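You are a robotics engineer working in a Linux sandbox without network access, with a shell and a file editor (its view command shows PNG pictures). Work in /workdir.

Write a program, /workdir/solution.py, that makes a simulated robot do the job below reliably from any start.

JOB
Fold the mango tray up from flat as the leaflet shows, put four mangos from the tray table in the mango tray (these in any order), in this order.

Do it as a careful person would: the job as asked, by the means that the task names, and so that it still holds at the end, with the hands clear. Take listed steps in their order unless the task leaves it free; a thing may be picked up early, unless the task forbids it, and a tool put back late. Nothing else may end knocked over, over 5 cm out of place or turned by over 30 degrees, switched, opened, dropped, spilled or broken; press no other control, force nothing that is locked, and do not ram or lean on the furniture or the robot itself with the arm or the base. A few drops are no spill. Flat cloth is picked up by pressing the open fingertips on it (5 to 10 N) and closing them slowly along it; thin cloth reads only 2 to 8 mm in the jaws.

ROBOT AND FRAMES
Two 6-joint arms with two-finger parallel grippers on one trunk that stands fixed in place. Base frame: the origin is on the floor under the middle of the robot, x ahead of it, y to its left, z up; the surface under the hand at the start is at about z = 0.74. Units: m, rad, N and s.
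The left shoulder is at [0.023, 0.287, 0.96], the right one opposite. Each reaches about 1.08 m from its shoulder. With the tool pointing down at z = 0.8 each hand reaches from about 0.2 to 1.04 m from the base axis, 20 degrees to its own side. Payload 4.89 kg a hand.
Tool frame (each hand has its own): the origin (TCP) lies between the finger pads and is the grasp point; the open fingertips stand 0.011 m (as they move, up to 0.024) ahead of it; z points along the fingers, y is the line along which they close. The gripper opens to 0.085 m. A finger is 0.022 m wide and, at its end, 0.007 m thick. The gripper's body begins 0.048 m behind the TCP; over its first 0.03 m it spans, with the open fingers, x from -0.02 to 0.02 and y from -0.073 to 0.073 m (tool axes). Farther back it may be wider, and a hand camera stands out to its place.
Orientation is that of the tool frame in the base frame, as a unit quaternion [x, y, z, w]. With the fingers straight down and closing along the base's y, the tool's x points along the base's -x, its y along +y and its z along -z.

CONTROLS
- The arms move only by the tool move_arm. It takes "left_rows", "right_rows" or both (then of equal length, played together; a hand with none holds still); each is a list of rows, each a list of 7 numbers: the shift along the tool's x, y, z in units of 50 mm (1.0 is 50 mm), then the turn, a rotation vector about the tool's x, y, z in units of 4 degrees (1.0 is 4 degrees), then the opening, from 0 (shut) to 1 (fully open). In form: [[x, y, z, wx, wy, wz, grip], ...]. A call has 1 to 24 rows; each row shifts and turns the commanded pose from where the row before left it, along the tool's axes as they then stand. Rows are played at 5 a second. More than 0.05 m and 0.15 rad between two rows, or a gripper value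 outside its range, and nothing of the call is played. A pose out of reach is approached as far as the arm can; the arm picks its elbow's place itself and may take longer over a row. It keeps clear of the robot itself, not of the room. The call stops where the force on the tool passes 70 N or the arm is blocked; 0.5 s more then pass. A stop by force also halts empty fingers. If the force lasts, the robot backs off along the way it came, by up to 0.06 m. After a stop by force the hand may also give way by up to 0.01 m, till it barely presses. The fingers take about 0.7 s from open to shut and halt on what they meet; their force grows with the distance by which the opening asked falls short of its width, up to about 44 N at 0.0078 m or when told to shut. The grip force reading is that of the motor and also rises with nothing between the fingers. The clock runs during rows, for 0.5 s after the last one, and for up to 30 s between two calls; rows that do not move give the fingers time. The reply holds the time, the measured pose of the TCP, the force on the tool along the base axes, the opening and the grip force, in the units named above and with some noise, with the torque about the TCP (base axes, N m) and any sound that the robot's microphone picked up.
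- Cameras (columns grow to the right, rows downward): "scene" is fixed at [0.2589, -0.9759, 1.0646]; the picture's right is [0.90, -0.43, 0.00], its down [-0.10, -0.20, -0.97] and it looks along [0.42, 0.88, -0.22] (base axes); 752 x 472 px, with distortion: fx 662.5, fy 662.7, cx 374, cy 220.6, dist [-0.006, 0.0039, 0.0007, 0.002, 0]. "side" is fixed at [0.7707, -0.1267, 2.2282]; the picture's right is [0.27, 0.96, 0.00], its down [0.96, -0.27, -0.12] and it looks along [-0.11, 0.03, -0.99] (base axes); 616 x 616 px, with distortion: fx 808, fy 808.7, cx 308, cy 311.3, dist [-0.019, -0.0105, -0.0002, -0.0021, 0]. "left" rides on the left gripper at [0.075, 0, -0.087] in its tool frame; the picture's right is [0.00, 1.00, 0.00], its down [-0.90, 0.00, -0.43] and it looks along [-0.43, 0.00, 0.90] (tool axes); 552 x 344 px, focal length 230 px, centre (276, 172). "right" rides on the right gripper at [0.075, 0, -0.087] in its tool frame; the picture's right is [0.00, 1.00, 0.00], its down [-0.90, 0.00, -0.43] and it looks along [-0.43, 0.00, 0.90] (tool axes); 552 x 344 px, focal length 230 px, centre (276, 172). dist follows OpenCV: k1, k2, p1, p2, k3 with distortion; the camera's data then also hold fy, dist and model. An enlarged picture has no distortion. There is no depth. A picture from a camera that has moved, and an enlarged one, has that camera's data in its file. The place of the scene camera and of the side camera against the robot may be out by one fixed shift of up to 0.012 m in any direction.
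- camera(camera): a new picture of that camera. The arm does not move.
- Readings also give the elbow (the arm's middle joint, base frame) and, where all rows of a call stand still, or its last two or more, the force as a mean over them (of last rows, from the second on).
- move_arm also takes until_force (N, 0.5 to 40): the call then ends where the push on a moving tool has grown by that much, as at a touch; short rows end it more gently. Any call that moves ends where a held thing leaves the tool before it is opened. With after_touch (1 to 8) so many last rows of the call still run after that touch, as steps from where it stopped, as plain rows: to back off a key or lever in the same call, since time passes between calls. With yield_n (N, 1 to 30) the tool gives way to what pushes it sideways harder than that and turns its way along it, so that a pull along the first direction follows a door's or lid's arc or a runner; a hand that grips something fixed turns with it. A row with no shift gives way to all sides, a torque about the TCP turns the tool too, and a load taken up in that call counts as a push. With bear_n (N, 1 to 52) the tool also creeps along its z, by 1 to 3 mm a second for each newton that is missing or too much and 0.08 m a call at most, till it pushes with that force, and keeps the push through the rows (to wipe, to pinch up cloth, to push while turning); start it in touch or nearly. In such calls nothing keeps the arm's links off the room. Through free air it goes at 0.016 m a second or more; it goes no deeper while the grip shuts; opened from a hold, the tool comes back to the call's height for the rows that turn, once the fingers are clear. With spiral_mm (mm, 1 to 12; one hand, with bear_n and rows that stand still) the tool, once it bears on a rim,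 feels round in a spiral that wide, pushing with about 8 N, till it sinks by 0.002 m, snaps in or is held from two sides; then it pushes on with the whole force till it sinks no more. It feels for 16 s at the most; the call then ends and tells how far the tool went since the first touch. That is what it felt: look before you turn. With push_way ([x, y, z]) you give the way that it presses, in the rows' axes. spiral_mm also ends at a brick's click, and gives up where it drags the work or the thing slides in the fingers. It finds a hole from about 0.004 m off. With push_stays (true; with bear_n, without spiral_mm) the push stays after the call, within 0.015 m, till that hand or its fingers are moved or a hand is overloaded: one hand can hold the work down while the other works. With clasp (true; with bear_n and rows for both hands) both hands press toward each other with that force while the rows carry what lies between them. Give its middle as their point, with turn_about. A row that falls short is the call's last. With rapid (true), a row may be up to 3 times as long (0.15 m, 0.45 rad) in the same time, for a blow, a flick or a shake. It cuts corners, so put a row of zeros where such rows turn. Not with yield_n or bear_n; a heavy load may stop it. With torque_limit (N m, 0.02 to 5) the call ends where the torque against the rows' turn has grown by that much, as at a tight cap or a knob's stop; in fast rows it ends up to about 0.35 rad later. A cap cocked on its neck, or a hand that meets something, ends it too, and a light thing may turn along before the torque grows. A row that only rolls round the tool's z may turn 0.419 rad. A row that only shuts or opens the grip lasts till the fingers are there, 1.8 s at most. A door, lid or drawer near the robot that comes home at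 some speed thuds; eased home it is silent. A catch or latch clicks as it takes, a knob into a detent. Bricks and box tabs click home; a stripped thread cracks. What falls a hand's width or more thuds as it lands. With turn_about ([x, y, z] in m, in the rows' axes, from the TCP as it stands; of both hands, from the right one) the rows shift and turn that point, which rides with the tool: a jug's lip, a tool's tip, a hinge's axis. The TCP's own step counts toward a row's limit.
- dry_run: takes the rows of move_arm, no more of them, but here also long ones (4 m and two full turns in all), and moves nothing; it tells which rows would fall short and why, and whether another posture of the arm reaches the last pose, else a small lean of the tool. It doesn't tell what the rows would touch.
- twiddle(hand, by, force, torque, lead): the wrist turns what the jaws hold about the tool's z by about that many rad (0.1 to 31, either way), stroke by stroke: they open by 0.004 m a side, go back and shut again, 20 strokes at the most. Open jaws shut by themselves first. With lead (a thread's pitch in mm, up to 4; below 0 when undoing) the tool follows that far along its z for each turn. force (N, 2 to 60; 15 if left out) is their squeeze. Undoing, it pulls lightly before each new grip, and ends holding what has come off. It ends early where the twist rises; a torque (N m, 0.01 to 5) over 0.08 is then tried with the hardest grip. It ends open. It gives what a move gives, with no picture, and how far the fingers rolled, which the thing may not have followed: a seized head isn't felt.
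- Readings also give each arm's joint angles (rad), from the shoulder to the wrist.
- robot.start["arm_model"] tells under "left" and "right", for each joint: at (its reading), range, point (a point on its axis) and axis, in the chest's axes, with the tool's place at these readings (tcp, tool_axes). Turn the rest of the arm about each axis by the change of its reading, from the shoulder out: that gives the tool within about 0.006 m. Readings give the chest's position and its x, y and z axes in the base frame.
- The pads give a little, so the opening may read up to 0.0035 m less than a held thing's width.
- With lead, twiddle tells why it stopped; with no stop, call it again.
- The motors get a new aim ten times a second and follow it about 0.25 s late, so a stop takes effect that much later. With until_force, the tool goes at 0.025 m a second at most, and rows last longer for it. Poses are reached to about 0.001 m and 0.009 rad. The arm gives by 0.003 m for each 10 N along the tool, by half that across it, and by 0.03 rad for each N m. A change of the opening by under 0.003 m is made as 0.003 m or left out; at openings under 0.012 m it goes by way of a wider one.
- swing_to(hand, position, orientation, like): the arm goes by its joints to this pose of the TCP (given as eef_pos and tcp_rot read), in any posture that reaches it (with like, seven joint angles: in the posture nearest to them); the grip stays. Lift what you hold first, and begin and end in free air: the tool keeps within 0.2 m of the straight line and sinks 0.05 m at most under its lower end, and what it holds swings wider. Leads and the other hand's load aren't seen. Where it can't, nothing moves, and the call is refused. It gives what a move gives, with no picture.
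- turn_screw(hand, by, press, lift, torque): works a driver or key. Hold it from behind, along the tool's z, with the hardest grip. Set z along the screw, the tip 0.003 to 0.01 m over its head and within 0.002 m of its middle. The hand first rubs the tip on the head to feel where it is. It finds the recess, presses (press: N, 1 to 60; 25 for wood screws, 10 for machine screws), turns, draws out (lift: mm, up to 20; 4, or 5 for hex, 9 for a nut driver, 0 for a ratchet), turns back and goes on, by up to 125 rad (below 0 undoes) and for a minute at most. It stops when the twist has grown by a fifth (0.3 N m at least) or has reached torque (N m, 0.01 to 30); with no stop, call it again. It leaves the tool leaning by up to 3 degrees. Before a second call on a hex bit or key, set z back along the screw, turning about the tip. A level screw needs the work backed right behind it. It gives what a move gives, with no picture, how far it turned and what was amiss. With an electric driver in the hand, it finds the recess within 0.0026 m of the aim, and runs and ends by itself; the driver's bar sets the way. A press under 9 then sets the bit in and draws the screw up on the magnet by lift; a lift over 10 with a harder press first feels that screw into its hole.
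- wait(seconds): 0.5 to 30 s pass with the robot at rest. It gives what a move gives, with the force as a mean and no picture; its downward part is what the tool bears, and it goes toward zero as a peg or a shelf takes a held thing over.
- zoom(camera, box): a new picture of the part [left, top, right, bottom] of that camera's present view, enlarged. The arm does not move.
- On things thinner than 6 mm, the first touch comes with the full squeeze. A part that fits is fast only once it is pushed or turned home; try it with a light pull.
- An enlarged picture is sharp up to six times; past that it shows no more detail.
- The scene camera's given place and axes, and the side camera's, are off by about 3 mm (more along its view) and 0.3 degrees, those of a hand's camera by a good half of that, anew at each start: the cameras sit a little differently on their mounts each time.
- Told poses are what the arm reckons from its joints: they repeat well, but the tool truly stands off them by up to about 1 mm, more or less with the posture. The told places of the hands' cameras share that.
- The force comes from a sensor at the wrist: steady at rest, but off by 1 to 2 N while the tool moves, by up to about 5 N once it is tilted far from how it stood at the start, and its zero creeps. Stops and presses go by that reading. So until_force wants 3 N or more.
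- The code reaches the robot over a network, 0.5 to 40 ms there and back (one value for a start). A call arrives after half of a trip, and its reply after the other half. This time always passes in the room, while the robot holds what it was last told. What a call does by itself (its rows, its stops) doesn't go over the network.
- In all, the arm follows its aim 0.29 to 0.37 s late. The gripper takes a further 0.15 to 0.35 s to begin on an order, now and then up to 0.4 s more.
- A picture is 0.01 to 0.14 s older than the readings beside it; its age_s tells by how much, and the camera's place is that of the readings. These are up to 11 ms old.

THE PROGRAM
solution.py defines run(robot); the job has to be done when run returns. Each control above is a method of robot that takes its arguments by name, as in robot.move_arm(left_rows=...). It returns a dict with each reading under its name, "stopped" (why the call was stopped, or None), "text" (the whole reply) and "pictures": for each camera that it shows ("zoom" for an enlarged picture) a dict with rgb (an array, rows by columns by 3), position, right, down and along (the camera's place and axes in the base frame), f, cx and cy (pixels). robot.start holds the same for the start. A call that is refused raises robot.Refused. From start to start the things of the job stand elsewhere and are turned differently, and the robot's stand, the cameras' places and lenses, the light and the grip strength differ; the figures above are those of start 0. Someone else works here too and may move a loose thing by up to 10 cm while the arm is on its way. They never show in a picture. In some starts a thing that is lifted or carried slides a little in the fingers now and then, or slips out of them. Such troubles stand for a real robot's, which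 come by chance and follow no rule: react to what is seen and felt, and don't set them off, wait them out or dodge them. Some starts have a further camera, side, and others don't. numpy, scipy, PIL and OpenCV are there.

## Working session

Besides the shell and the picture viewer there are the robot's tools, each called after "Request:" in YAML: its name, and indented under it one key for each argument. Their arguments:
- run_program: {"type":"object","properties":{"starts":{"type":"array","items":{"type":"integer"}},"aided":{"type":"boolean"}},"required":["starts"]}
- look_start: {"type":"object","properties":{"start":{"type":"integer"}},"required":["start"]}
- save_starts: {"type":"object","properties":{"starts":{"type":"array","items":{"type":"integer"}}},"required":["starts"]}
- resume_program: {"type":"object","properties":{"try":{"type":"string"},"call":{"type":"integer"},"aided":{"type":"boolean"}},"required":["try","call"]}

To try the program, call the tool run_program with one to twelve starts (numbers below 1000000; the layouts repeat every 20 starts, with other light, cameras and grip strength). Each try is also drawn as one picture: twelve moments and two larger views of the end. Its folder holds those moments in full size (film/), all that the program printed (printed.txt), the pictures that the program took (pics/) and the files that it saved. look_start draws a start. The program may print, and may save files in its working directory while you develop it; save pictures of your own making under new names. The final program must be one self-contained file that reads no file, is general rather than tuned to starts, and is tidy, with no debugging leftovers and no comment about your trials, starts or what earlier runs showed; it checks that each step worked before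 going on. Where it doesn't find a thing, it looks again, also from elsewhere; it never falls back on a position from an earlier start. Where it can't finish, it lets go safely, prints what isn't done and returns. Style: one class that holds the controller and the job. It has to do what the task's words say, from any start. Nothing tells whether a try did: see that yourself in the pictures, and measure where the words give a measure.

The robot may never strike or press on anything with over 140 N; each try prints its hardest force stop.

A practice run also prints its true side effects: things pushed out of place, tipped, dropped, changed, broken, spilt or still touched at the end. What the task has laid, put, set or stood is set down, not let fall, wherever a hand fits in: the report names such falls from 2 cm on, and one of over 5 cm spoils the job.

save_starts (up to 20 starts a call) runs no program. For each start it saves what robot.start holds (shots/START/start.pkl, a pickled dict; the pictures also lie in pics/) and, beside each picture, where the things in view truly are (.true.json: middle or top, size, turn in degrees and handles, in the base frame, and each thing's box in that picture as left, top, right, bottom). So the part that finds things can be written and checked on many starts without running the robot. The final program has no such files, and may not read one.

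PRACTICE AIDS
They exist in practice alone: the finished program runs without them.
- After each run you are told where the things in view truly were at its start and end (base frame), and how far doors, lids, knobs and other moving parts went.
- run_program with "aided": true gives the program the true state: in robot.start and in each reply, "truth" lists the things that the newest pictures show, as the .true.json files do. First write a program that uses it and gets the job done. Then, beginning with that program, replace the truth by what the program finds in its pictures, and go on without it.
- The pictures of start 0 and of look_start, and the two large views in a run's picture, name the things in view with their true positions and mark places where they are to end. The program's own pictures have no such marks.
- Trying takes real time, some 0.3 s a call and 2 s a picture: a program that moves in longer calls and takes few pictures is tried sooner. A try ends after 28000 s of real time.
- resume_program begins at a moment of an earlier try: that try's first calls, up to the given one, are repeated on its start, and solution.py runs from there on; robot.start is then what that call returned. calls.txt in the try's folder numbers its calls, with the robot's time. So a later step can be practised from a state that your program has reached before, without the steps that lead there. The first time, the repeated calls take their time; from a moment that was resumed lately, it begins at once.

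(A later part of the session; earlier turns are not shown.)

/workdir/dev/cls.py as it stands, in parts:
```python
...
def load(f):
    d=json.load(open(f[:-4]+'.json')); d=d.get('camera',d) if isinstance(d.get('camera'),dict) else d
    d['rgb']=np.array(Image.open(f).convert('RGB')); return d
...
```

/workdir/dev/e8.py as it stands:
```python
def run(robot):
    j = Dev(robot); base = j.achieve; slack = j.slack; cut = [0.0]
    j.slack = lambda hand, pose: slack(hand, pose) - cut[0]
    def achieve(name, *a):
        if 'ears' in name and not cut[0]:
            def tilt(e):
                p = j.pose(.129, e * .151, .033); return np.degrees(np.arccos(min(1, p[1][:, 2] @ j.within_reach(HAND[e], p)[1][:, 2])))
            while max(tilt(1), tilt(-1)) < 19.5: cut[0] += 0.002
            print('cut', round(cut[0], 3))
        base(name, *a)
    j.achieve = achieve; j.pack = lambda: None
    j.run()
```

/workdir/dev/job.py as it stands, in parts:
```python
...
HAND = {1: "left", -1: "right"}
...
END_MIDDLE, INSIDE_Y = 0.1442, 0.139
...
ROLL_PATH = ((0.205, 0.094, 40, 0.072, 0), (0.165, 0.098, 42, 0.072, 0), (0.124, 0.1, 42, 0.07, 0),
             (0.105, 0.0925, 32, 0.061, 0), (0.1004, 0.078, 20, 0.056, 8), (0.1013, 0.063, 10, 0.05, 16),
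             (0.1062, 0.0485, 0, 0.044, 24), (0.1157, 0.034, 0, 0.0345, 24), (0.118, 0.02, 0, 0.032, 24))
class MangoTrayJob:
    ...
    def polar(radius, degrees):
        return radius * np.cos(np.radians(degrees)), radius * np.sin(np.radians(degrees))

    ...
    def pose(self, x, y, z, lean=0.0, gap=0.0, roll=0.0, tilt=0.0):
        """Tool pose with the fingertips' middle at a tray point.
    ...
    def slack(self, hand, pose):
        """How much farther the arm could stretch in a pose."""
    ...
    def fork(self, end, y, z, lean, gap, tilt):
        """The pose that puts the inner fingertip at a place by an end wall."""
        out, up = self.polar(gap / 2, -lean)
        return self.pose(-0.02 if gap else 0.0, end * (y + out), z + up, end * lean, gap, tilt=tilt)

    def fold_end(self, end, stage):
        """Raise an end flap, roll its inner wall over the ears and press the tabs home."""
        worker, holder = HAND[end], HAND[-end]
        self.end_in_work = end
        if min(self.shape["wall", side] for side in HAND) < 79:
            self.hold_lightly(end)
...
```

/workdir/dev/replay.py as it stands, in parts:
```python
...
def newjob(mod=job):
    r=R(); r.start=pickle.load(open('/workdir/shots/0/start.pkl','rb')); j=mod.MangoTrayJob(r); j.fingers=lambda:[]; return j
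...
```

```bash
cd /workdir; sed -n 579,650p runs/048_start25/log.txt | cut -c1-260; cat dev/t_reach.py
```

```text
fold_end #407 t646 -1 6
hold_floor #407 t646 left (0.0, 0.045) 10 (None, 4, 36) right (0.0, -0.3085, 0)
  #408 t648 move_ n7 L[ 1 45 94] F[0 0 0] g0.0/21 R[   1 -310   96] F[1 1 0] g0.0/19 
  look #410 ()
  fit True misfit 0.048 origin [711.9  63.9 740. ] yaw 23.7
  confirm bw=89 fw=89 lbe=90 lfe=90 liw=91 low=90 lwt=89 m[  3 388  25]@-52 m[ -89 -371   25]@1 m[-282 -295   25]@-38 m[223 359  25]@-39 riw=76 row=52 rwt=40 tray[-1  0  1] yaw0.3 tilt0
  #411 t653 move_ n3 L[ 0 45 10] F[ 0  0 -1] g0.0/21 r[   1 -309   96] F[1 1 0] g0.0/19 
  #412 t654 move_ n4 L[ 0 45  3] F[-4  4 17] g0.0/20 r[   0 -308   97] F[0 0 0] g0.0/19 
  #413 t656 move_ n2 L[ 0 45  2] F[-7  6 30] g0.0/16 r[   0 -308   97] F[0 0 0] g0.0/19 
  #414 t656 move_ n1 L[ 0 45  2] F[-6  4 33] g0.0/16 r[   0 -308   97] F[0 0 0] g0.0/18 
  #415 t657 move_ n1 L[ 0 45  2] F[-6  5 33] g0.0/17 r[   0 -308   97] F[0 0 0] g0.0/19 
  #416 t660 move_ n3 l[ 0 45  2] F[-6  4 33] g0.0/16 R[   0 -303    8] F[0 0 0] g0.0/18 
  #417 t663 move_ n14 l[ 0 45  2] F[-7  6 36] g0.0/16 R[ -21 -232   71] F[-1  1  0] g72.4/0 
lower_fork #417 t663 right
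  #418 t668 move_ n24 l[ 0 45  2] F[-7  4 35] g0.0/16 R[ -21 -134   20] F[ 1 -2  2] g32.4/0 
  #419 t670 move_ n3 L[ 0 46 95] F[0 0 0] g0.0/21 r[ -20 -134   19] F[ 0 -2  0] g32.4/0 
lock_end #419 t670 right -1
  #420 t673 move_ n3 l[ 0 45 95] F[0 0 0] g0.0/21 R[ -21 -133   19] F[ 0 -1  0] g9.2/22 
  #421 t674 move_ n1 l[ 0 45 95] F[0 0 0] g0.0/21 R[ -21 -134   19] F[ 0 -1  0] g9.2/21 
  #422 t674 move_ n1 l[ 0 46 96] F[0 0 0] g0.0/21 R[ -21 -134   18] F[-3 -1 10] g9.2/21 
  #423 t675 move_ n1 l[-1 45 96] F[0 0 0] g0.0/21 R[ -21 -134   18] F[-6 -1 20] g9.2/21 
  #424 t676 move_ n1 l[-1 45 96] F[0 0 0] g0.0/21 R[ -21 -134   18] F[-7 -2 26] g9.2/23 
  #425 t679 move_ n3 l[ 0 45 96] F[ 0 -1  0] g0.0/21 R[ -21 -134   18] F[ 1 -1  0] g13.6/0 
  #426 t680 move_ n1 l[ 0 45 96] F[0 0 0] g0.0/21 R[ -20 -134    8] F[0 1 7] g13.6/1 
  #427 t681 move_ n1 l[ 0 45 96] F[0 0 0] g0.0/21 R[ -20 -134    6] F[-2  1 14] g13.6/1 
  #428 t682 move_ n1 l[-1 45 96] F[0 0 0] g0.0/21 R[ -19 -134    6] F[-4 -2 23] g13.6/1 
  #429 t682 move_ n1 l[-1 45 96] F[0 0 0] g0.0/21 R[ -19 -134    6] F[-7 -2 26] g13.6/1 
  #430 t684 move_ n3 l[ 0 45 96] F[0 0 0] g0.0/21 R[ -18 -134    6] F[ 2 -2 23] g10.8/17 
  #431 t686 move_ n1 l[-1 45 96] F[0 0 0] g0.0/21 R[ -18 -135    6] F[-7 -3 31] g9.6/25 
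  #432 t687 move_ n1 l[-1 45 96] F[0 0 0] g0.0/21 R[ -17 -134    6] F[-1 -2 28] g9.6/24 
  #433 t688 move_ n1 l[-1 45 96] F[0 0 0] g0.0/21 R[ -17 -134    6] F[-7 -1 32] g9.6/24 
  #434 t690 move_ n3 l[ 0 45 96] F[0 0 0] g0.0/21 R[ -17 -134    7] F[0 0 3] g13.6/1 
  #435 t691 move_ n1 l[-1 45 96] F[0 0 0] g0.0/21 R[ -17 -134    5] F[-2  0 33] g13.2/0 
  #436 t693 move_ n3 l[-1 45 96] F[0 0 0] g0.0/21 R[ -17 -135    5] F[-6 -3 36] g9.6/26 
  #437 t694 move_ n1 l[-1 45 96] F[0 0 1] g0.0/22 R[ -17 -134    5] F[-1 -3 39] g9.6/26 
  #438 t696 move_ n3 l[ 0 45 96] F[0 0 0] g0.0/21 R[ -16 -134    6] F[-1 -1  3] g13.6/0 
  #439 t697 move_ n1 l[-1 46 96] F[0 0 0] g0.0/22 R[ -16 -134    5] F[-1  0 35] g13.6/0 
  #440 t698 move_ n1 l[-1 45 96] F[0 0 0] g0.0/21 R[ -16 -134    5] F[-1  0 35] g13.6/0 
  #441 t700 move_ n3 l[-1 46 96] F[-1  0  1] g0.0/22 R[ -16 -134    5] F[-2  0 40] g9.6/26 
  #442 t700 move_ n1 l[-1 46 96] F[0 0 0] g0.0/21 R[ -16 -134    5] F[-4 -3 37] g9.6/26 
  #443 t701 move_ n1 l[-1 46 96] F[0 1 0] g0.0/21 R[ -16 -134    5] F[ 0 -2 37] g9.6/26 
  #444 t702 move_ n1 l[-1 46 96] F[0 0 0] g0.0/21 R[ -16 -134    5] F[-3 -2 40] g9.6/26 
  #445 t705 move_ n3 l[ 0 45 96] F[0 0 0] g0.0/21 R[ -16 -135    6] F[0 0 3] g13.6/0 
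  #446 t706 move_ n1 l[-1 45 96] F[0 0 0] g0.0/21 R[ -16 -134    5] F[-4 -3 47] g13.6/0 
  #447 t708 move_ n3 l[-1 46 96] F[0 0 0] g0.0/21 R[ -16 -135    5] F[-1 -4 48] g9.6/26 
  #448 t708 move_ n1 l[-1 45 96] F[0 0 0] g0.0/21 R[ -16 -135    5] F[-3 -3 48] g9.6/26 
  #449 t711 move_ n3 l[ 0 45 96] F[0 1 0] g0.0/20 R[ -15 -135    6] F[-1 -1  3] g12.8/0 
  #450 t712 move_ n1 l[-1 45 96] F[0 0 0] g0.0/21 R[ -15 -135    5] F[ 0 -2 47] g12.8/1 
  #451 t714 move_ n3 l[-1 46 96] F[0 0 0] g0.0/21 R[ -15 -135    5] F[-4 -4 46] g9.2/26 
  #452 t715 move_ n1 l[-1 46 96] F[0 0 0] g0.0/20 R[ -15 -135    5] F[-2 -5 46] g9.6/26 
  #453 t717 move_ n3 l[ 0 45 96] F[0 0 0] g0.0/21 R[ -14 -136    6] F[-1 -1  5] g12.8/0 
  #454 t718 move_ n1 l[-1 46 96] F[0 0 0] g0.0/21 R[ -14 -134    4] F[ 3 -1 47] g14.8/4  heard: click, click
  #455 t719 move_ n3 l[ 0 35 96] F[0 0 0] g0.0/21 R[ -21 -144   19] F[ 1 -1  1] g31.6/0 
withdraw #455 t719
  #456 t721 move_ n3 l[ 0 35 96] F[0 0 0] g0.0/21 R[ -20 -144   21] F[ 0 -1  1] g44.8/0 
  #457 t722 move_ n4 l[ 0 34 96] F[0 0 0] g0.0/21 R[ -21 -143  151] F[ 0 -1  1] g44.8/0 
  #458 t724 move_ n3 L[ -1  35 151] F[0 0 0] g0.0/20 r[ -21 -143  150] F[-1 -1  1] g44.8/0 
  #459 t726 move_ n6 L[ 43 200 297] F[-1  0  0] g0.0/21 R[-117 -166  298] F[0 0 0] g0.0/21 
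  look #461 ()
  fit False misfit 0.262 origin [711.2  74.3 740. ] yaw 23.4
  fit False misfit 0.284 origin [711.2  74.4 740. ] yaw 23.6
  fit False misfit 0.298 origin [710.9  74.2 740. ] yaw 23.3
  fit False misfit 0.282 origin [710.6  74.  740. ] yaw 23.0
  fit False misfit 0.294 origin [710.4  74.7 740. ] yaw 23.0
  fit False misfit 0.287 origin [710.7  74.8 740. ] yaw 23.1
  fit False misfit 0.258 origin [710.3  74.8 740. ] yaw 23.1
  fit True misfit 0.075 origin [711.2  73.5 740. ] yaw 23.3
SURVEY #461 t726 stage 7 walls 88,88 o[711.  73.]/23.3 lbe=90 lfe=90 liw=91 low=90 lwt=89 m[ -3 378  25]@-51 m[ -89 -380   25]@2 m[-282 -307   25]@-37 m[217 351  25]@-38 rbe=90 rfe=90 riw=100 row=90 rwt=80 tray[-2  1  1] yaw-0.3 tilt0
   mangos [ -4 379]@-51 s0.89 c108 [-277 -309]@-44 s1.00 c124 [ -87 -380]@-2 s0.97 c130 [217 349]@-31 s0.97 c117
withdraw #461 t726
from replay import *
j=newjob()
def need(hand,p):
    q=j.within_reach(hand,p); return int(round(np.degrees(np.arccos(np.clip(p[1][:,2]@q[1][:,2],-1,1)))))
def tilts(x,y,yaw):
    j.origin=np.array([x,y,.74]); j.yaw=yaw
    end=max((1,-1),key=lambda e:j.slack(job.HAND[e],j.pose(.145,0,0)))
    w=need(job.HAND[end],j.pose(.164,-end*.015,0.09)); h=need(job.HAND[-end],j.pose(-.035,-end*.025,0,-end*30))
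    ear=max(need(job.HAND[e],j.pose(.129,e*.151,.033)) for e in(1,-1))
    ear2=max(need(job.HAND[e],j.pose(.062,e*.095,.033)) for e in(1,-1))
    sq=need('left',j.pose(.111,.09,.055))
    fork=max(need(job.HAND[e],j.fork(e,*p)) for e in(1,-1) for p in job.ROLL_PATH)
    hold=max(need(job.HAND[-e],j.pose(0,-e*.045,0,-e*10)) for e in(1,-1))
    return f"wall {w} hold {h} ear {ear},{ear2} sq {sq} fork {fork} hold {hold}"
L=[]
for k in range(20):
    th=[]
    for f in glob.glob(f'/workdir/shots/{k}/pics/*.true.json'): th+=json.load(open(f))['things']
    t=[x for x in th if x['name']=='mango tray'][0]; lf=[x for x in th if x['name']=='leaflet']
    L.append((t['centre'][0],t['centre'][1],t['yaw']%180-90,k,np.round(lf[0]['centre'][:2],2).tolist() if lf else None))
for x,y,a,k,lf in sorted(L): print(k,f"{x:.2f} {y:.2f} {a:.0f}",lf,tilts(x,y,a) if x>.66 else '')
for c in((.76,-.13,-26),(.76,.12,26),(.76,.13,-26),(.73,-.08,-20)): print(c,tilts(*c))
```

```bash
cd /workdir; cat dev/explib.py; cat dev/exp.sh; cat dev/sum.sh; cd dev; python3 t_reach.py; grep -n -E "^(fold_end|lock_end|!!|END)" ../runs/048_start39/log.txt | cut -c1-100; grep -n "^SURVEY" ../runs/048_start39/log.txt | cut -c1-80; head -5 ../runs/048_start25/calls.txt; sed -n 148,156p ../runs/048_start25/calls.txt | cut -c1-150
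```

```text
def folded(robot, origin, yaw):
    """A job resumed with the tray folded."""
    j = Dev(robot); j.table_felt = True
    j.robot.start = dict(j.robot.start, arm_model={'left': {'point': [[0.06, 0.42, 0]]}, 'right': {'point': [[0.06, -0.42, 0]]}}); j.robot.start['chest position'] = [0, 0, 0.96]
    j.origin = np.array([*origin, 0.74]); j.yaw = yaw
    j.shape.update({k: (90, 90, 90) if k[0] == 'end' else 88 for k in j.shape})
    j.aim = {h: (*j.measured(h), min(1, j.gap(h) / FULL_GAP)) for h in HAND.values()}
    return j
def loose(j, end):
    j.survey(spread=0.125)
    return min((m for m in j.mangos() if not j.is_inside(m['at']) and m['at'][1] * end > 0), key=lambda m: np.linalg.norm(m['at']))
def shove(j, end, put, roll, start, goal, m=None):
    """Set a mango down and push it against something."""
    m = m or loose(j, end); j.stand_aside(-end); hand, _ = j.pick(m)
    j.carry(hand, put, roll=roll); j.set_down(hand, put, 0.0, roll=roll)
    j.move({hand: [j.pose(*start, 0.12, roll=roll), j.pose(*start, 0.02, roll=roll)]})
    j.attempt({hand: [j.pose(*goal, 0.02, roll=roll)]}, guard=6); j.move({hand: [j.pose(*start, 0.02, roll=roll)]}); j.withdraw()
#!/bin/bash
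cat /workdir/dev/job.py /workdir/dev/wrap.py /workdir/dev/explib.py - > /workdir/solution.py
#!/bin/bash
# summary of a run number: troubles and the last survey
for d in /workdir/runs/$1_start*; do
  echo "== $(basename $d): $(tr '\n' ' ' < $d/printed.txt | sed 's/; the commanded pose is now the measured one//g; s/(the readings are from after the stop)//g' | cut -c1-${2:-420})"
  grep "^SURVEY" $d/log.txt | tail -1 | grep -oE "m\[[^]]*\]@-?[0-9]+" | tr -s ' ' | tr '\n' ' '; echo " parts $(grep -c '^part_mangos' $d/log.txt) picks $(grep -c '^pick' $d/log.txt) clicks $(grep -o click $d/log.txt | wc -l)"
done
15 0.52 -0.06 22 None 
11 0.55 -0.04 -14 None 
10 0.57 -0.14 10 None 
13 0.57 -0.05 -26 None 
1 0.58 0.04 -20 None 
16 0.59 -0.05 5 None 
0 0.59 -0.07 8 None 
14 0.60 0.03 6 None 
9 0.61 0.01 25 None 
7 0.62 -0.01 21 None 
4 0.63 0.07 23 None 
6 0.63 0.12 13 None 
8 0.68 -0.12 -3 None wall 0 hold 0 ear 0,0 sq 0 fork 0 hold 0
3 0.68 0.05 -5 None wall 0 hold 0 ear 0,0 sq 0 fork 0 hold 0
18 0.69 -0.13 -5 None wall 0 hold 0 ear 0,0 sq 0 fork 0 hold 0
12 0.70 0.15 10 None wall 0 hold 0 ear 0,0 sq 0 fork 0 hold 0
5 0.71 0.07 26 [0.99, 0.16] wall 0 hold 0 ear 3,0 sq 0 fork 0 hold 0
19 0.71 0.09 -23 None wall 0 hold 0 ear 0,0 sq 0 fork 0 hold 0
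17 0.74 -0.07 -9 None wall 1 hold 0 ear 0,0 sq 0 fork 0 hold 0
2 0.76 0.06 7 None wall 7 hold 0 ear 0,0 sq 0 fork 0 hold 0
(0.76, -0.13, -26) wall 0 hold 0 ear 20,6 sq 17 fork 13 hold 0
(0.76, 0.12, 26) wall 0 hold 0 ear 19,5 sq 0 fork 12 hold 0
(0.76, 0.13, -26) wall 4 hold 0 ear 0,0 sq 0 fork 0 hold 0
(0.73, -0.08, -20) wall 0 hold 0 ear 5,0 sq 3 fork 0 hold 0
165:fold_end #90 t159 1 0
186:lock_end #106 t198 left 1
230:!! lock_end: the tabs did not click home
281:fold_end #172 t293 1 6
297:lock_end #184 t318 left 1
343:!! lock_end: the tabs did not click home
371:fold_end #237 t392 1 6
387:lock_end #249 t417 left 1
429:!! lock_end: the tabs did not click home
457:fold_end #298 t489 1 6
474:lock_end #311 t515 left 1
518:!! lock_end: the tabs did not click home
546:fold_end #362 t590 1 6
562:lock_end #374 t615 left 1
604:!! lock_end: the tabs did not click home
5:SURVEY #3 t2 stage 0 walls 0,0 o[709.  90.]/-23.0 fw=0 lfe=0 liw=0 low=0 lwt=0
44:SURVEY #28 t46 stage 5 walls 86,0 o[709.  92.]/-22.8 bw=87 lfe=0 liw=-0 low=0
83:SURVEY #48 t80 stage 5 walls 88,84 o[713.  90.]/-23.9 bw=87 fw=83 lfe=-35 low
119:SURVEY #66 t114 stage 5 walls 86,84 o[714.  90.]/-24.3 bw=84 fw=83 lfe=-36 l
162:SURVEY #90 t159 stage 5 walls 90,84 o[714.  92.]/-23.8 fw=82 lbe=84 lfe=85 l
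255:SURVEY #157 t269 stage 6 walls 88,84 o[714.  88.]/-23.4 lbe=84 lfe=85 liw=72
279:SURVEY #172 t293 stage 0 walls 88,84 o[714.  88.]/-23.2 lbe=84 lfe=85 liw=72
368:SURVEY #237 t392 stage 6 walls 86,82 o[714.  84.]/-22.5 lbe=84 lfe=85 liw=72
454:SURVEY #298 t489 stage 6 walls 86,82 o[715.  80.]/-21.7 lbe=84 lfe=85 liw=72
543:SURVEY #362 t590 stage 6 walls 86,84 o[713.  76.]/-20.9 lbe=84 lfe=85 liw=72
629:SURVEY #423 t686 stage 7 walls 88,88 o[713.  64.]/-20.6 lbe=90 lfe=90 liw=10
1 2.3 s move_arm
2 2.4 s camera
3 2.4 s camera
4 4.8 s move_arm
5 4.8 s camera
148 246.5 s move_arm
149 247.8 s move_arm
150 249.7 s move_arm
151 249.8 s camera
152 249.8 s camera
153 255.2 s move_arm
154 255.2 s camera
155 255.3 s camera
156 260.0 s move_arm
```

```bash
cd /workdir; python3 - <<'E'
s=open('dev/job.py').read()
old='''        """The pose that puts the inner fingertip at a place by an end wall."""
        out, up = self.polar(gap / 2, -lean)
        return self.pose(-0.02 if gap else 0.0, end * (y + out), z + up, end * lean, gap, tilt=tilt)
'''
new='''        """The pose that puts the inner fingertip at a place by an end wall.

        The hand tilts away from the robot, or toward it where the arm is too short for that.
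        """
        farthest = self.pose(-0.02, end * INSIDE_Y, 0.02, tilt=ROLL_PATH[-1][-1])
        x, tilt = (-0.02, tilt) if self.slack(HAND[end], farthest) > 0.01 else (0.0, -tilt)
        out, up = self.polar(gap / 2, -lean)
        return self.pose(x if gap else 0.0, end * (y + out), z + up, end * lean, gap, tilt=tilt)
'''
assert old in s
open('dev/job.py','w').write(s.replace(old,new))
E
cat > dev/t_way.py <<'E'
from replay import *
j=newjob()
for k in range(20):
    th=[]
    for f in glob.glob(f'/workdir/shots/{k}/pics/*.true.json'): th+=json.load(open(f))['things']
    t=[x for x in th if x['name']=='mango tray'][0]
    j.origin=np.array([*t['centre'][:2],.74]); j.yaw=t['yaw']%180-90
    print(k,[round(1000*j.slack(job.HAND[e],j.pose(-0.02,e*job.INSIDE_Y,.02,tilt=24))) for e in (1,-1)],end='; ')
E
cd dev; python3 t_way.py; cd ..; sed 's/; j.pack = lambda: None//' dev/e8.py | dev/exp.sh; tail -12 solution.py
```

```text
0 [231, 241]; 1 [206, 288]; 2 [115, 38]; 3 [155, 149]; 4 [293, 102]; 5 [227, 30]; 6 [269, 105]; 7 [270, 156]; 8 [99, 200]; 9 [293, 144]; 10 [217, 274]; 11 [216, 329]; 12 [204, 41]; 13 [155, 351]; 14 [255, 198]; 15 [339, 266]; 16 [233, 243]; 17 [44, 146]; 18 [72, 193]; 19 [93, 154]; def run(robot):
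    j = Dev(robot); base = j.achieve; slack = j.slack; cut = [0.0]
    j.slack = lambda hand, pose: slack(hand, pose) - cut[0]
    def achieve(name, *a):
        if 'ears' in name and not cut[0]:
            def tilt(e):
                p = j.pose(.129, e * .151, .033); return np.degrees(np.arccos(min(1, p[1][:, 2] @ j.within_reach(HAND[e], p)[1][:, 2])))
            while max(tilt(1), tilt(-1)) < 19.5: cut[0] += 0.002
            print('cut', round(cut[0], 3))
        base(name, *a)
    j.achieve = achieve
    j.run()
```

Request:
run_program:
  starts: [25,39,2,17]
  aided: true

```text
start 25: the program ran to its end; ended at 347 s after 201 calls; force stops 3, the hardest at 70 N; side effects: none; picture: runs/049_start25/film.png
truly, at the start (base frame, m): mango tray middle [0.706, 0.069, 0.741], turned -64.0 degrees; mango middle [0.78, -0.311, 0.765], turned 25.0 degrees; mango tray inside top [0.709, 0.071, 0.743], turned -64.0 degrees; mango middle [0.573, -0.32, 0.765], turned -14.0 degrees; mango middle [0.559, 0.42, 0.765], turned -28.0 degrees; mango middle [0.772, 0.482, 0.765], turned -15.0 degrees; mango tray right front ear middle [0.685, -0.14, 0.741], turned to 0.0 degrees (shut 90.0, open 0.0); mango tray left inner wall middle [0.594, 0.302, 0.741], turned to 0.0 degrees (shut 90.0, open 0.0); mango tray left wall top middle [0.61, 0.268, 0.741], turned to 0.0 degrees (shut 90.0, open 0.0); mango tray left outer wall middle [0.626, 0.234, 0.741], turned to 0.0 degrees (shut 90.0, open 0.0); mango tray front wall middle [0.606, 0.021, 0.741], turned to 0.0 degrees (shut 90.0, open 0.0); mango tray right outer wall middle [0.785, -0.095, 0.741], turned to 0.0 degrees (shut 90.0, open 0.0); mango tray left front ear middle [0.529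, 0.184, 0.741], turned to 0.0 degrees (shut 90.0, open 0.0); mango tray right wall top middle [0.802, -0.129, 0.741], turned to 0.0 degrees (shut 90.0, open 0.0); mango tray right inner wall middle [0.818, -0.163, 0.741], turned to 0.0 degrees (shut 90.0, open 0.0); mango tray left back ear middle [0.726, 0.279, 0.741], turned to 0.0 degrees (shut 90.0, open 0.0)
truly, at the end (base frame, m): mango tray middle [0.742, 0.041, 0.741], turned -62.0 degrees; mango middle [0.78, -0.311, 0.765], turned 25.0 degrees; mango tray inside top [0.745, 0.042, 0.743], turned -62.0 degrees; mango middle [0.573, -0.32, 0.765], turned -14.0 degrees; mango middle [0.559, 0.42, 0.765], turned -28.0 degrees; mango middle [0.772, 0.482, 0.765], turned -15.0 degrees; mango tray left back ear middle [0.713, 0.194, 0.778], turned to 82.9 degrees (shut 90.0, open 0.0); mango tray right front ear middle [0.769, -0.113, 0.78], turned to 83.8 degrees (shut 90.0, open 0.0); mango tray left inner wall middle [0.631, 0.253, 0.774], turned to 61.2 degrees (shut 90.0, open 0.0); mango tray left front ear middle [0.631, 0.151, 0.78], turned to 83.1 degrees (shut 90.0, open 0.0); mango tray left wall top middle [0.639, 0.236, 0.744], turned to 0.1 degrees (shut 90.0, open 0.0); mango tray left outer wall middle [0.657, 0.203, 0.743], turned to 1.7 degrees (shut 90.0, open 0.0); mango tray front wall middle [0.669, 0.002, 0.776], turned to 81.0 degrees (shut 90.0, open 0.0); mango tray right back ear middle [0.85, -0.07, 0.778], turned to 85.2 degrees (shut 90.0, open 0.0); mango tray right outer wall middle [0.827, -0.122, 0.742], turned to 0.1 degrees (shut 90.0, open 0.0); mango tray back wall middle [0.813, 0.078, 0.776], turned to 84.4 degrees (shut 90.0, open 0.0)
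truly, parts that move: mango tray right front ear turns from 90 (shut) to 0 (open) degrees: 0 at the start, -74.6 to 85.2 on the way, 83.8 at the end; mango tray left inner wall turns from 90 (shut) to 0 (open) degrees: 0 at the start, 0 to 61.5 on the way, 61.2 at the end; mango tray left wall top turns from 90 (shut) to 0 (open) degrees: 0 at the start, -2.5 to 1.4 on the way, 0.1 at the end; mango tray left outer wall turns from 90 (shut) to 0 (open) degrees: 0 at the start, 0 to 3.3 on the way, 1.7 at the end; mango tray front wall turns from 90 (shut) to 0 (open) degrees: 0 at the start, 0 to 161.2 on the way, 81 at the end; mango tray right outer wall turns from 90 (shut) to 0 (open) degrees: 0 at the start, 0 to 0.5 on the way, 0.1 at the end; mango tray left front ear turns from 90 (shut) to 0 (open) degrees: 0 at the start, -74.6 to 91 on the way, 83.1 at the end; mango tray right wall top turns from 90 (shut) to 0 (open) degrees: 0 at the start, 0 to 0.2 on the way, -0 at the end
cut 0.074
Folding the left end wall: stopped in row 4 (right hand): the force on the tool passed its limit at 70 N (the readings are from after the stop); the commanded pose is now the measured one.
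Folding the left end wall: stopped in row 4 (right hand): the force on the tool passed its limit at 70 N (the readings are from after the stop); the commanded pose is now the measured one.
Folding the left end wall: stopped in row 4 (right hand): the force on the tool passed its limit at 70 N (the readings are from after the stop); the commanded pose is now the measured one.
Folding the left end wall: the end wall is not between the jaws.
Folding the left end wall: the end wall is not between the jaws.
Giving up, the tray is not folded and the mangos are not packed: the left end wall could not be folded.

start 39: the program ran to its end; ended at 473 s after 295 calls; force stops 0; side effects: none; picture: runs/049_start39/film.png
truly, at the start (base frame, m): mango tray middle [0.712, 0.093, 0.741], turned -113.0 degrees; mango middle [0.793, -0.2, 0.765], turned -3.0 degrees; mango tray inside top [0.716, 0.092, 0.743], turned -113.0 degrees; mango middle [0.773, 0.478, 0.765], turned 32.0 degrees; mango middle [0.63, -0.304, 0.765], turned 16.0 degrees; mango middle [0.592, 0.393, 0.765], turned -3.0 degrees; mango tray left front ear middle [0.68, 0.302, 0.741], turned to 0.0 degrees (shut 90.0, open 0.0); mango tray left inner wall middle [0.812, 0.331, 0.741], turned to 0.0 degrees (shut 90.0, open 0.0); mango tray left wall top middle [0.797, 0.297, 0.741], turned to 0.0 degrees (shut 90.0, open 0.0); mango tray left outer wall middle [0.783, 0.262, 0.741], turned to 0.0 degrees (shut 90.0, open 0.0); mango tray right front ear middle [0.541, -0.03, 0.741], turned to 0.0 degrees (shut 90.0, open 0.0); mango tray right inner wall middle [0.612, -0.145, 0.741], turned to 0.0 degrees (shut 90.0, open 0.0); mango tray right wall top middle [0.627, -0.11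, 0.741], turned to 0.0 degrees (shut 90.0, open 0.0); mango tray right outer wall middle [0.641, -0.076, 0.741], turned to 0.0 degrees (shut 90.0, open 0.0); mango tray front wall middle [0.61, 0.136, 0.741], turned to 0.0 degrees (shut 90.0, open 0.0); mango tray right back ear middle [0.744, -0.115, 0.741], turned to 0.0 degrees (shut 90.0, open 0.0)
truly, at the end (base frame, m): mango tray middle [0.713, 0.092, 0.741], turned -114.0 degrees; mango middle [0.676, -0.012, 0.769], turned -22.0 degrees; mango tray inside top [0.717, 0.09, 0.743], turned -114.0 degrees; mango middle [0.754, 0.192, 0.769], turned -18.0 degrees; mango middle [0.729, 0.139, 0.769], turned -22.0 degrees; mango middle [0.697, 0.063, 0.768], turned -24.0 degrees; mango tray right wall top middle [0.655, -0.041, 0.811], turned to 88.4 degrees (shut 90.0, open 0.0); mango tray left wall top middle [0.772, 0.225, 0.811], turned to 89.6 degrees (shut 90.0, open 0.0); mango tray right inner wall middle [0.657, -0.038, 0.777], turned to 91.0 degrees (shut 90.0, open 0.0); mango tray right outer wall middle [0.654, -0.044, 0.776], turned to 89.6 degrees (shut 90.0, open 0.0); mango tray right back ear middle [0.693, -0.058, 0.775], turned to 89.6 degrees (shut 90.0, open 0.0); mango tray right front ear middle [0.617, -0.024, 0.775], turned to 89.6 degrees (shut 90.0, open 0.0); mango tray left front ear middle [0.733, 0.241, 0.775], turned to 89.6 degrees (shut 90.0, open 0.0); mango tray left inner wall middle [0.77, 0.221, 0.777], turned to 89.8 degrees (shut 90.0, open 0.0); mango tray front wall middle [0.643, 0.123, 0.776], turned to 89.3 degrees (shut 90.0, open 0.0); mango tray left outer wall middle [0.773, 0.228, 0.776], turned to 89.6 degrees (shut 90.0, open 0.0)
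truly, parts that move: mango tray left front ear turns from 90 (shut) to 0 (open) degrees: 0 at the start, -78.9 to 90.1 on the way, 89.6 at the end; mango tray left inner wall turns from 90 (shut) to 0 (open) degrees: 0 at the start, 0 to 129 on the way, 89.8 at the end; mango tray left wall top turns from 90 (shut) to 0 (open) degrees: 0 at the start, -0.4 to 91.4 on the way, 89.6 at the end; mango tray left outer wall turns from 90 (shut) to 0 (open) degrees: 0 at the start, 0 to 90.4 on the way, 89.6 at the end; mango tray right front ear turns from 90 (shut) to 0 (open) degrees: 0 at the start, -78.9 to 90.1 on the way, 89.6 at the end; mango tray right inner wall turns from 90 (shut) to 0 (open) degrees: 0 at the start, 0 to 137.4 on the way, 91 at the end; mango tray right wall top turns from 90 (shut) to 0 (open) degrees: 0 at the start, -0.4 to 91.3 on the way, 88.4 at the end; mango tray right outer wall turns from 90 (shut) to 0 (open) degrees: 0 at the start, 0 to 90.4 on the way, 89.6 at the end
cut 0.136
The tray is folded and holds four mangos.

start 2: the program ran to its end; ended at 526 s after 324 calls; force stops 0; side effects: none; picture: runs/049_start2/film.png
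truly, at the start (base frame, m): mango tray middle [0.759, 0.056, 0.741], turned -83.0 degrees; mango middle [0.628, -0.215, 0.765], turned 2.0 degrees; mango tray inside top [0.763, 0.057, 0.743], turned -83.0 degrees; mango middle [0.654, 0.41, 0.765], turned -12.0 degrees; mango middle [0.91, -0.231, 0.765], turned -33.0 degrees; mango middle [0.836, 0.372, 0.765], turned 12.0 degrees; mango tray left front ear middle [0.627, 0.221, 0.741], turned to 0.0 degrees (shut 90.0, open 0.0); mango tray left inner wall middle [0.725, 0.312, 0.741], turned to 0.0 degrees (shut 90.0, open 0.0); mango tray left wall top middle [0.73, 0.275, 0.741], turned to 0.0 degrees (shut 90.0, open 0.0); mango tray right front ear middle [0.673, -0.136, 0.741], turned to 0.0 degrees (shut 90.0, open 0.0); mango tray left outer wall middle [0.735, 0.238, 0.741], turned to 0.0 degrees (shut 90.0, open 0.0); mango tray right wall top middle [0.787, -0.163, 0.741], turned to 0.0 degrees (shut 90.0, open 0.0); mango tray right inner wall middle [0.792, -0.2, 0.741], turned to 0.0 degrees (shut 90.0, open 0.0); mango tray right outer wall middle [0.782, -0.125, 0.741], turned to 0.0 degrees (shut 90.0, open 0.0); mango tray left back ear middle [0.844, 0.249, 0.741], turned to 0.0 degrees (shut 90.0, open 0.0); mango tray front wall middle [0.648, 0.042, 0.741], turned to 0.0 degrees (shut 90.0, open 0.0)
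truly, at the end (base frame, m): mango tray middle [0.758, 0.057, 0.741], turned -81.0 degrees; mango middle [0.737, 0.164, 0.769], turned 11.0 degrees; mango tray inside top [0.762, 0.057, 0.743], turned -81.0 degrees; mango middle [0.769, 0.006, 0.768], turned 9.0 degrees; mango middle [0.77, -0.053, 0.768], turned 10.0 degrees; mango middle [0.75, 0.084, 0.768], turned 11.0 degrees; mango tray left wall top middle [0.735, 0.2, 0.811], turned to 86.8 degrees (shut 90.0, open 0.0); mango tray right wall top middle [0.781, -0.087, 0.81], turned to 91.5 degrees (shut 90.0, open 0.0); mango tray left inner wall middle [0.736, 0.197, 0.777], turned to 92.6 degrees (shut 90.0, open 0.0); mango tray left outer wall middle [0.735, 0.204, 0.776], turned to 89.6 degrees (shut 90.0, open 0.0); mango tray left front ear middle [0.694, 0.194, 0.775], turned to 89.6 degrees (shut 90.0, open 0.0); mango tray right front ear middle [0.739, -0.093, 0.775], turned to 89.6 degrees (shut 90.0, open 0.0); mango tray right inner wall middle [0.78, -0.083, 0.776], turned to 87.9 degrees (shut 90.0, open 0.0); mango tray right outer wall middle [0.781, -0.09, 0.776], turned to 89.6 degrees (shut 90.0, open 0.0); mango tray left back ear middle [0.777, 0.207, 0.775], turned to 89.6 degrees (shut 90.0, open 0.0); mango tray right back ear middle [0.822, -0.08, 0.775], turned to 89.6 degrees (shut 90.0, open 0.0)
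truly, parts that move: mango tray left front ear turns from 90 (shut) to 0 (open) degrees: 0 at the start, -74.1 to 90 on the way, 89.6 at the end; mango tray left inner wall turns from 90 (shut) to 0 (open) degrees: 0 at the start, 0 to 124.3 on the way, 92.6 at the end; mango tray left wall top turns from 90 (shut) to 0 (open) degrees: 0 at the start, -0.4 to 88.9 on the way, 86.8 at the end; mango tray right front ear turns from 90 (shut) to 0 (open) degrees: 0 at the start, -74.1 to 90.1 on the way, 89.6 at the end; mango tray left outer wall turns from 90 (shut) to 0 (open) degrees: 0 at the start, 0 to 90.4 on the way, 89.6 at the end; mango tray right wall top turns from 90 (shut) to 0 (open) degrees: 0 at the start, -0.2 to 92.8 on the way, 91.5 at the end; mango tray right inner wall turns from 90 (shut) to 0 (open) degrees: 0 at the start, 0 to 137.3 on the way, 87.9 at the end; mango tray right outer wall turns from 90 (shut) to 0 (open) degrees: 0 at the start, 0 to 90.4 on the way, 89.6 at the end
cut 0.086
The tray is folded and holds four mangos.

start 17: the program ran to its end; ended at 417 s after 267 calls; force stops 0; side effects: none; picture: runs/049_start17/film.png
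truly, at the start (base frame, m): mango tray middle [0.738, -0.074, 0.741], turned 81.0 degrees; mango middle [0.646, -0.464, 0.765], turned 42.0 degrees; mango tray inside top [0.734, -0.074, 0.743], turned 81.0 degrees; mango middle [0.652, 0.293, 0.765], turned 0.0 degrees; mango middle [0.922, 0.196, 0.765], turned 31.0 degrees; mango middle [0.836, -0.448, 0.765], turned -12.0 degrees; mango tray left inner wall middle [0.698, -0.329, 0.741], turned to 0.0 degrees (shut 90.0, open 0.0); mango tray left wall top middle [0.704, -0.293, 0.741], turned to 0.0 degrees (shut 90.0, open 0.0); mango tray left outer wall middle [0.71, -0.255, 0.741], turned to 0.0 degrees (shut 90.0, open 0.0); mango tray right back ear middle [0.657, 0.12, 0.741], turned to 0.0 degrees (shut 90.0, open 0.0); mango tray left back ear middle [0.602, -0.235, 0.741], turned to 0.0 degrees (shut 90.0, open 0.0); mango tray left front ear middle [0.819, -0.269, 0.741], turned to 0.0 degrees (shut 90.0, open 0.0); mango tray right wall top middle [0.772, 0.144, 0.741], turned to 0.0 degrees (shut 90.0, open 0.0); mango tray right inner wall middle [0.778, 0.181, 0.741], turned to 0.0 degrees (shut 90.0, open 0.0); mango tray right outer wall middle [0.766, 0.107, 0.741], turned to 0.0 degrees (shut 90.0, open 0.0); mango tray back wall middle [0.628, -0.057, 0.741], turned to 0.0 degrees (shut 90.0, open 0.0)
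truly, at the end (base frame, m): mango tray middle [0.741, -0.073, 0.741], turned 79.0 degrees; mango middle [0.757, 0.034, 0.769], turned -5.0 degrees; mango tray inside top [0.737, -0.072, 0.743], turned 79.0 degrees; mango middle [0.72, -0.181, 0.769], turned -9.0 degrees; mango middle [0.753, -0.023, 0.768], turned -10.0 degrees; mango middle [0.729, -0.102, 0.768], turned -9.0 degrees; mango tray left wall top middle [0.714, -0.216, 0.811], turned to 90.3 degrees (shut 90.0, open 0.0); mango tray right wall top middle [0.768, 0.07, 0.811], turned to 89.2 degrees (shut 90.0, open 0.0); mango tray left inner wall middle [0.715, -0.212, 0.776], turned to 89.1 degrees (shut 90.0, open 0.0); mango tray left outer wall middle [0.714, -0.219, 0.776], turned to 89.6 degrees (shut 90.0, open 0.0); mango tray right back ear middle [0.727, 0.077, 0.775], turned to 89.6 degrees (shut 90.0, open 0.0); mango tray left back ear middle [0.673, -0.208, 0.775], turned to 89.6 degrees (shut 90.0, open 0.0); mango tray right inner wall middle [0.767, 0.066, 0.777], turned to 90.2 degrees (shut 90.0, open 0.0); mango tray left front ear middle [0.756, -0.224, 0.775], turned to 89.6 degrees (shut 90.0, open 0.0); mango tray right outer wall middle [0.769, 0.073, 0.776], turned to 89.6 degrees (shut 90.0, open 0.0); mango tray right front ear middle [0.809, 0.062, 0.775], turned to 89.6 degrees (shut 90.0, open 0.0)
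truly, parts that move: mango tray left inner wall turns from 90 (shut) to 0 (open) degrees: 0 at the start, 0 to 138.3 on the way, 89.1 at the end; mango tray left wall top turns from 90 (shut) to 0 (open) degrees: 0 at the start, -0.3 to 92 on the way, 90.3 at the end; mango tray left outer wall turns from 90 (shut) to 0 (open) degrees: 0 at the start, -0.4 to 90.4 on the way, 89.6 at the end; mango tray right back ear turns from 90 (shut) to 0 (open) degrees: 0 at the start, -78.5 to 90 on the way, 89.6 at the end; mango tray left back ear turns from 90 (shut) to 0 (open) degrees: 0 at the start, -78.5 to 90.1 on the way, 89.6 at the end; mango tray left front ear turns from 90 (shut) to 0 (open) degrees: 0 at the start, -77.7 to 90.1 on the way, 89.6 at the end; mango tray right wall top turns from 90 (shut) to 0 (open) degrees: 0 at the start, -0.3 to 90.9 on the way, 89.2 at the end; mango tray right inner wall turns from 90 (shut) to 0 (open) degrees: 0 at the start, 0 to 127.1 on the way, 90.2 at the end
cut 0.092
The tray is folded and holds four mangos.
```

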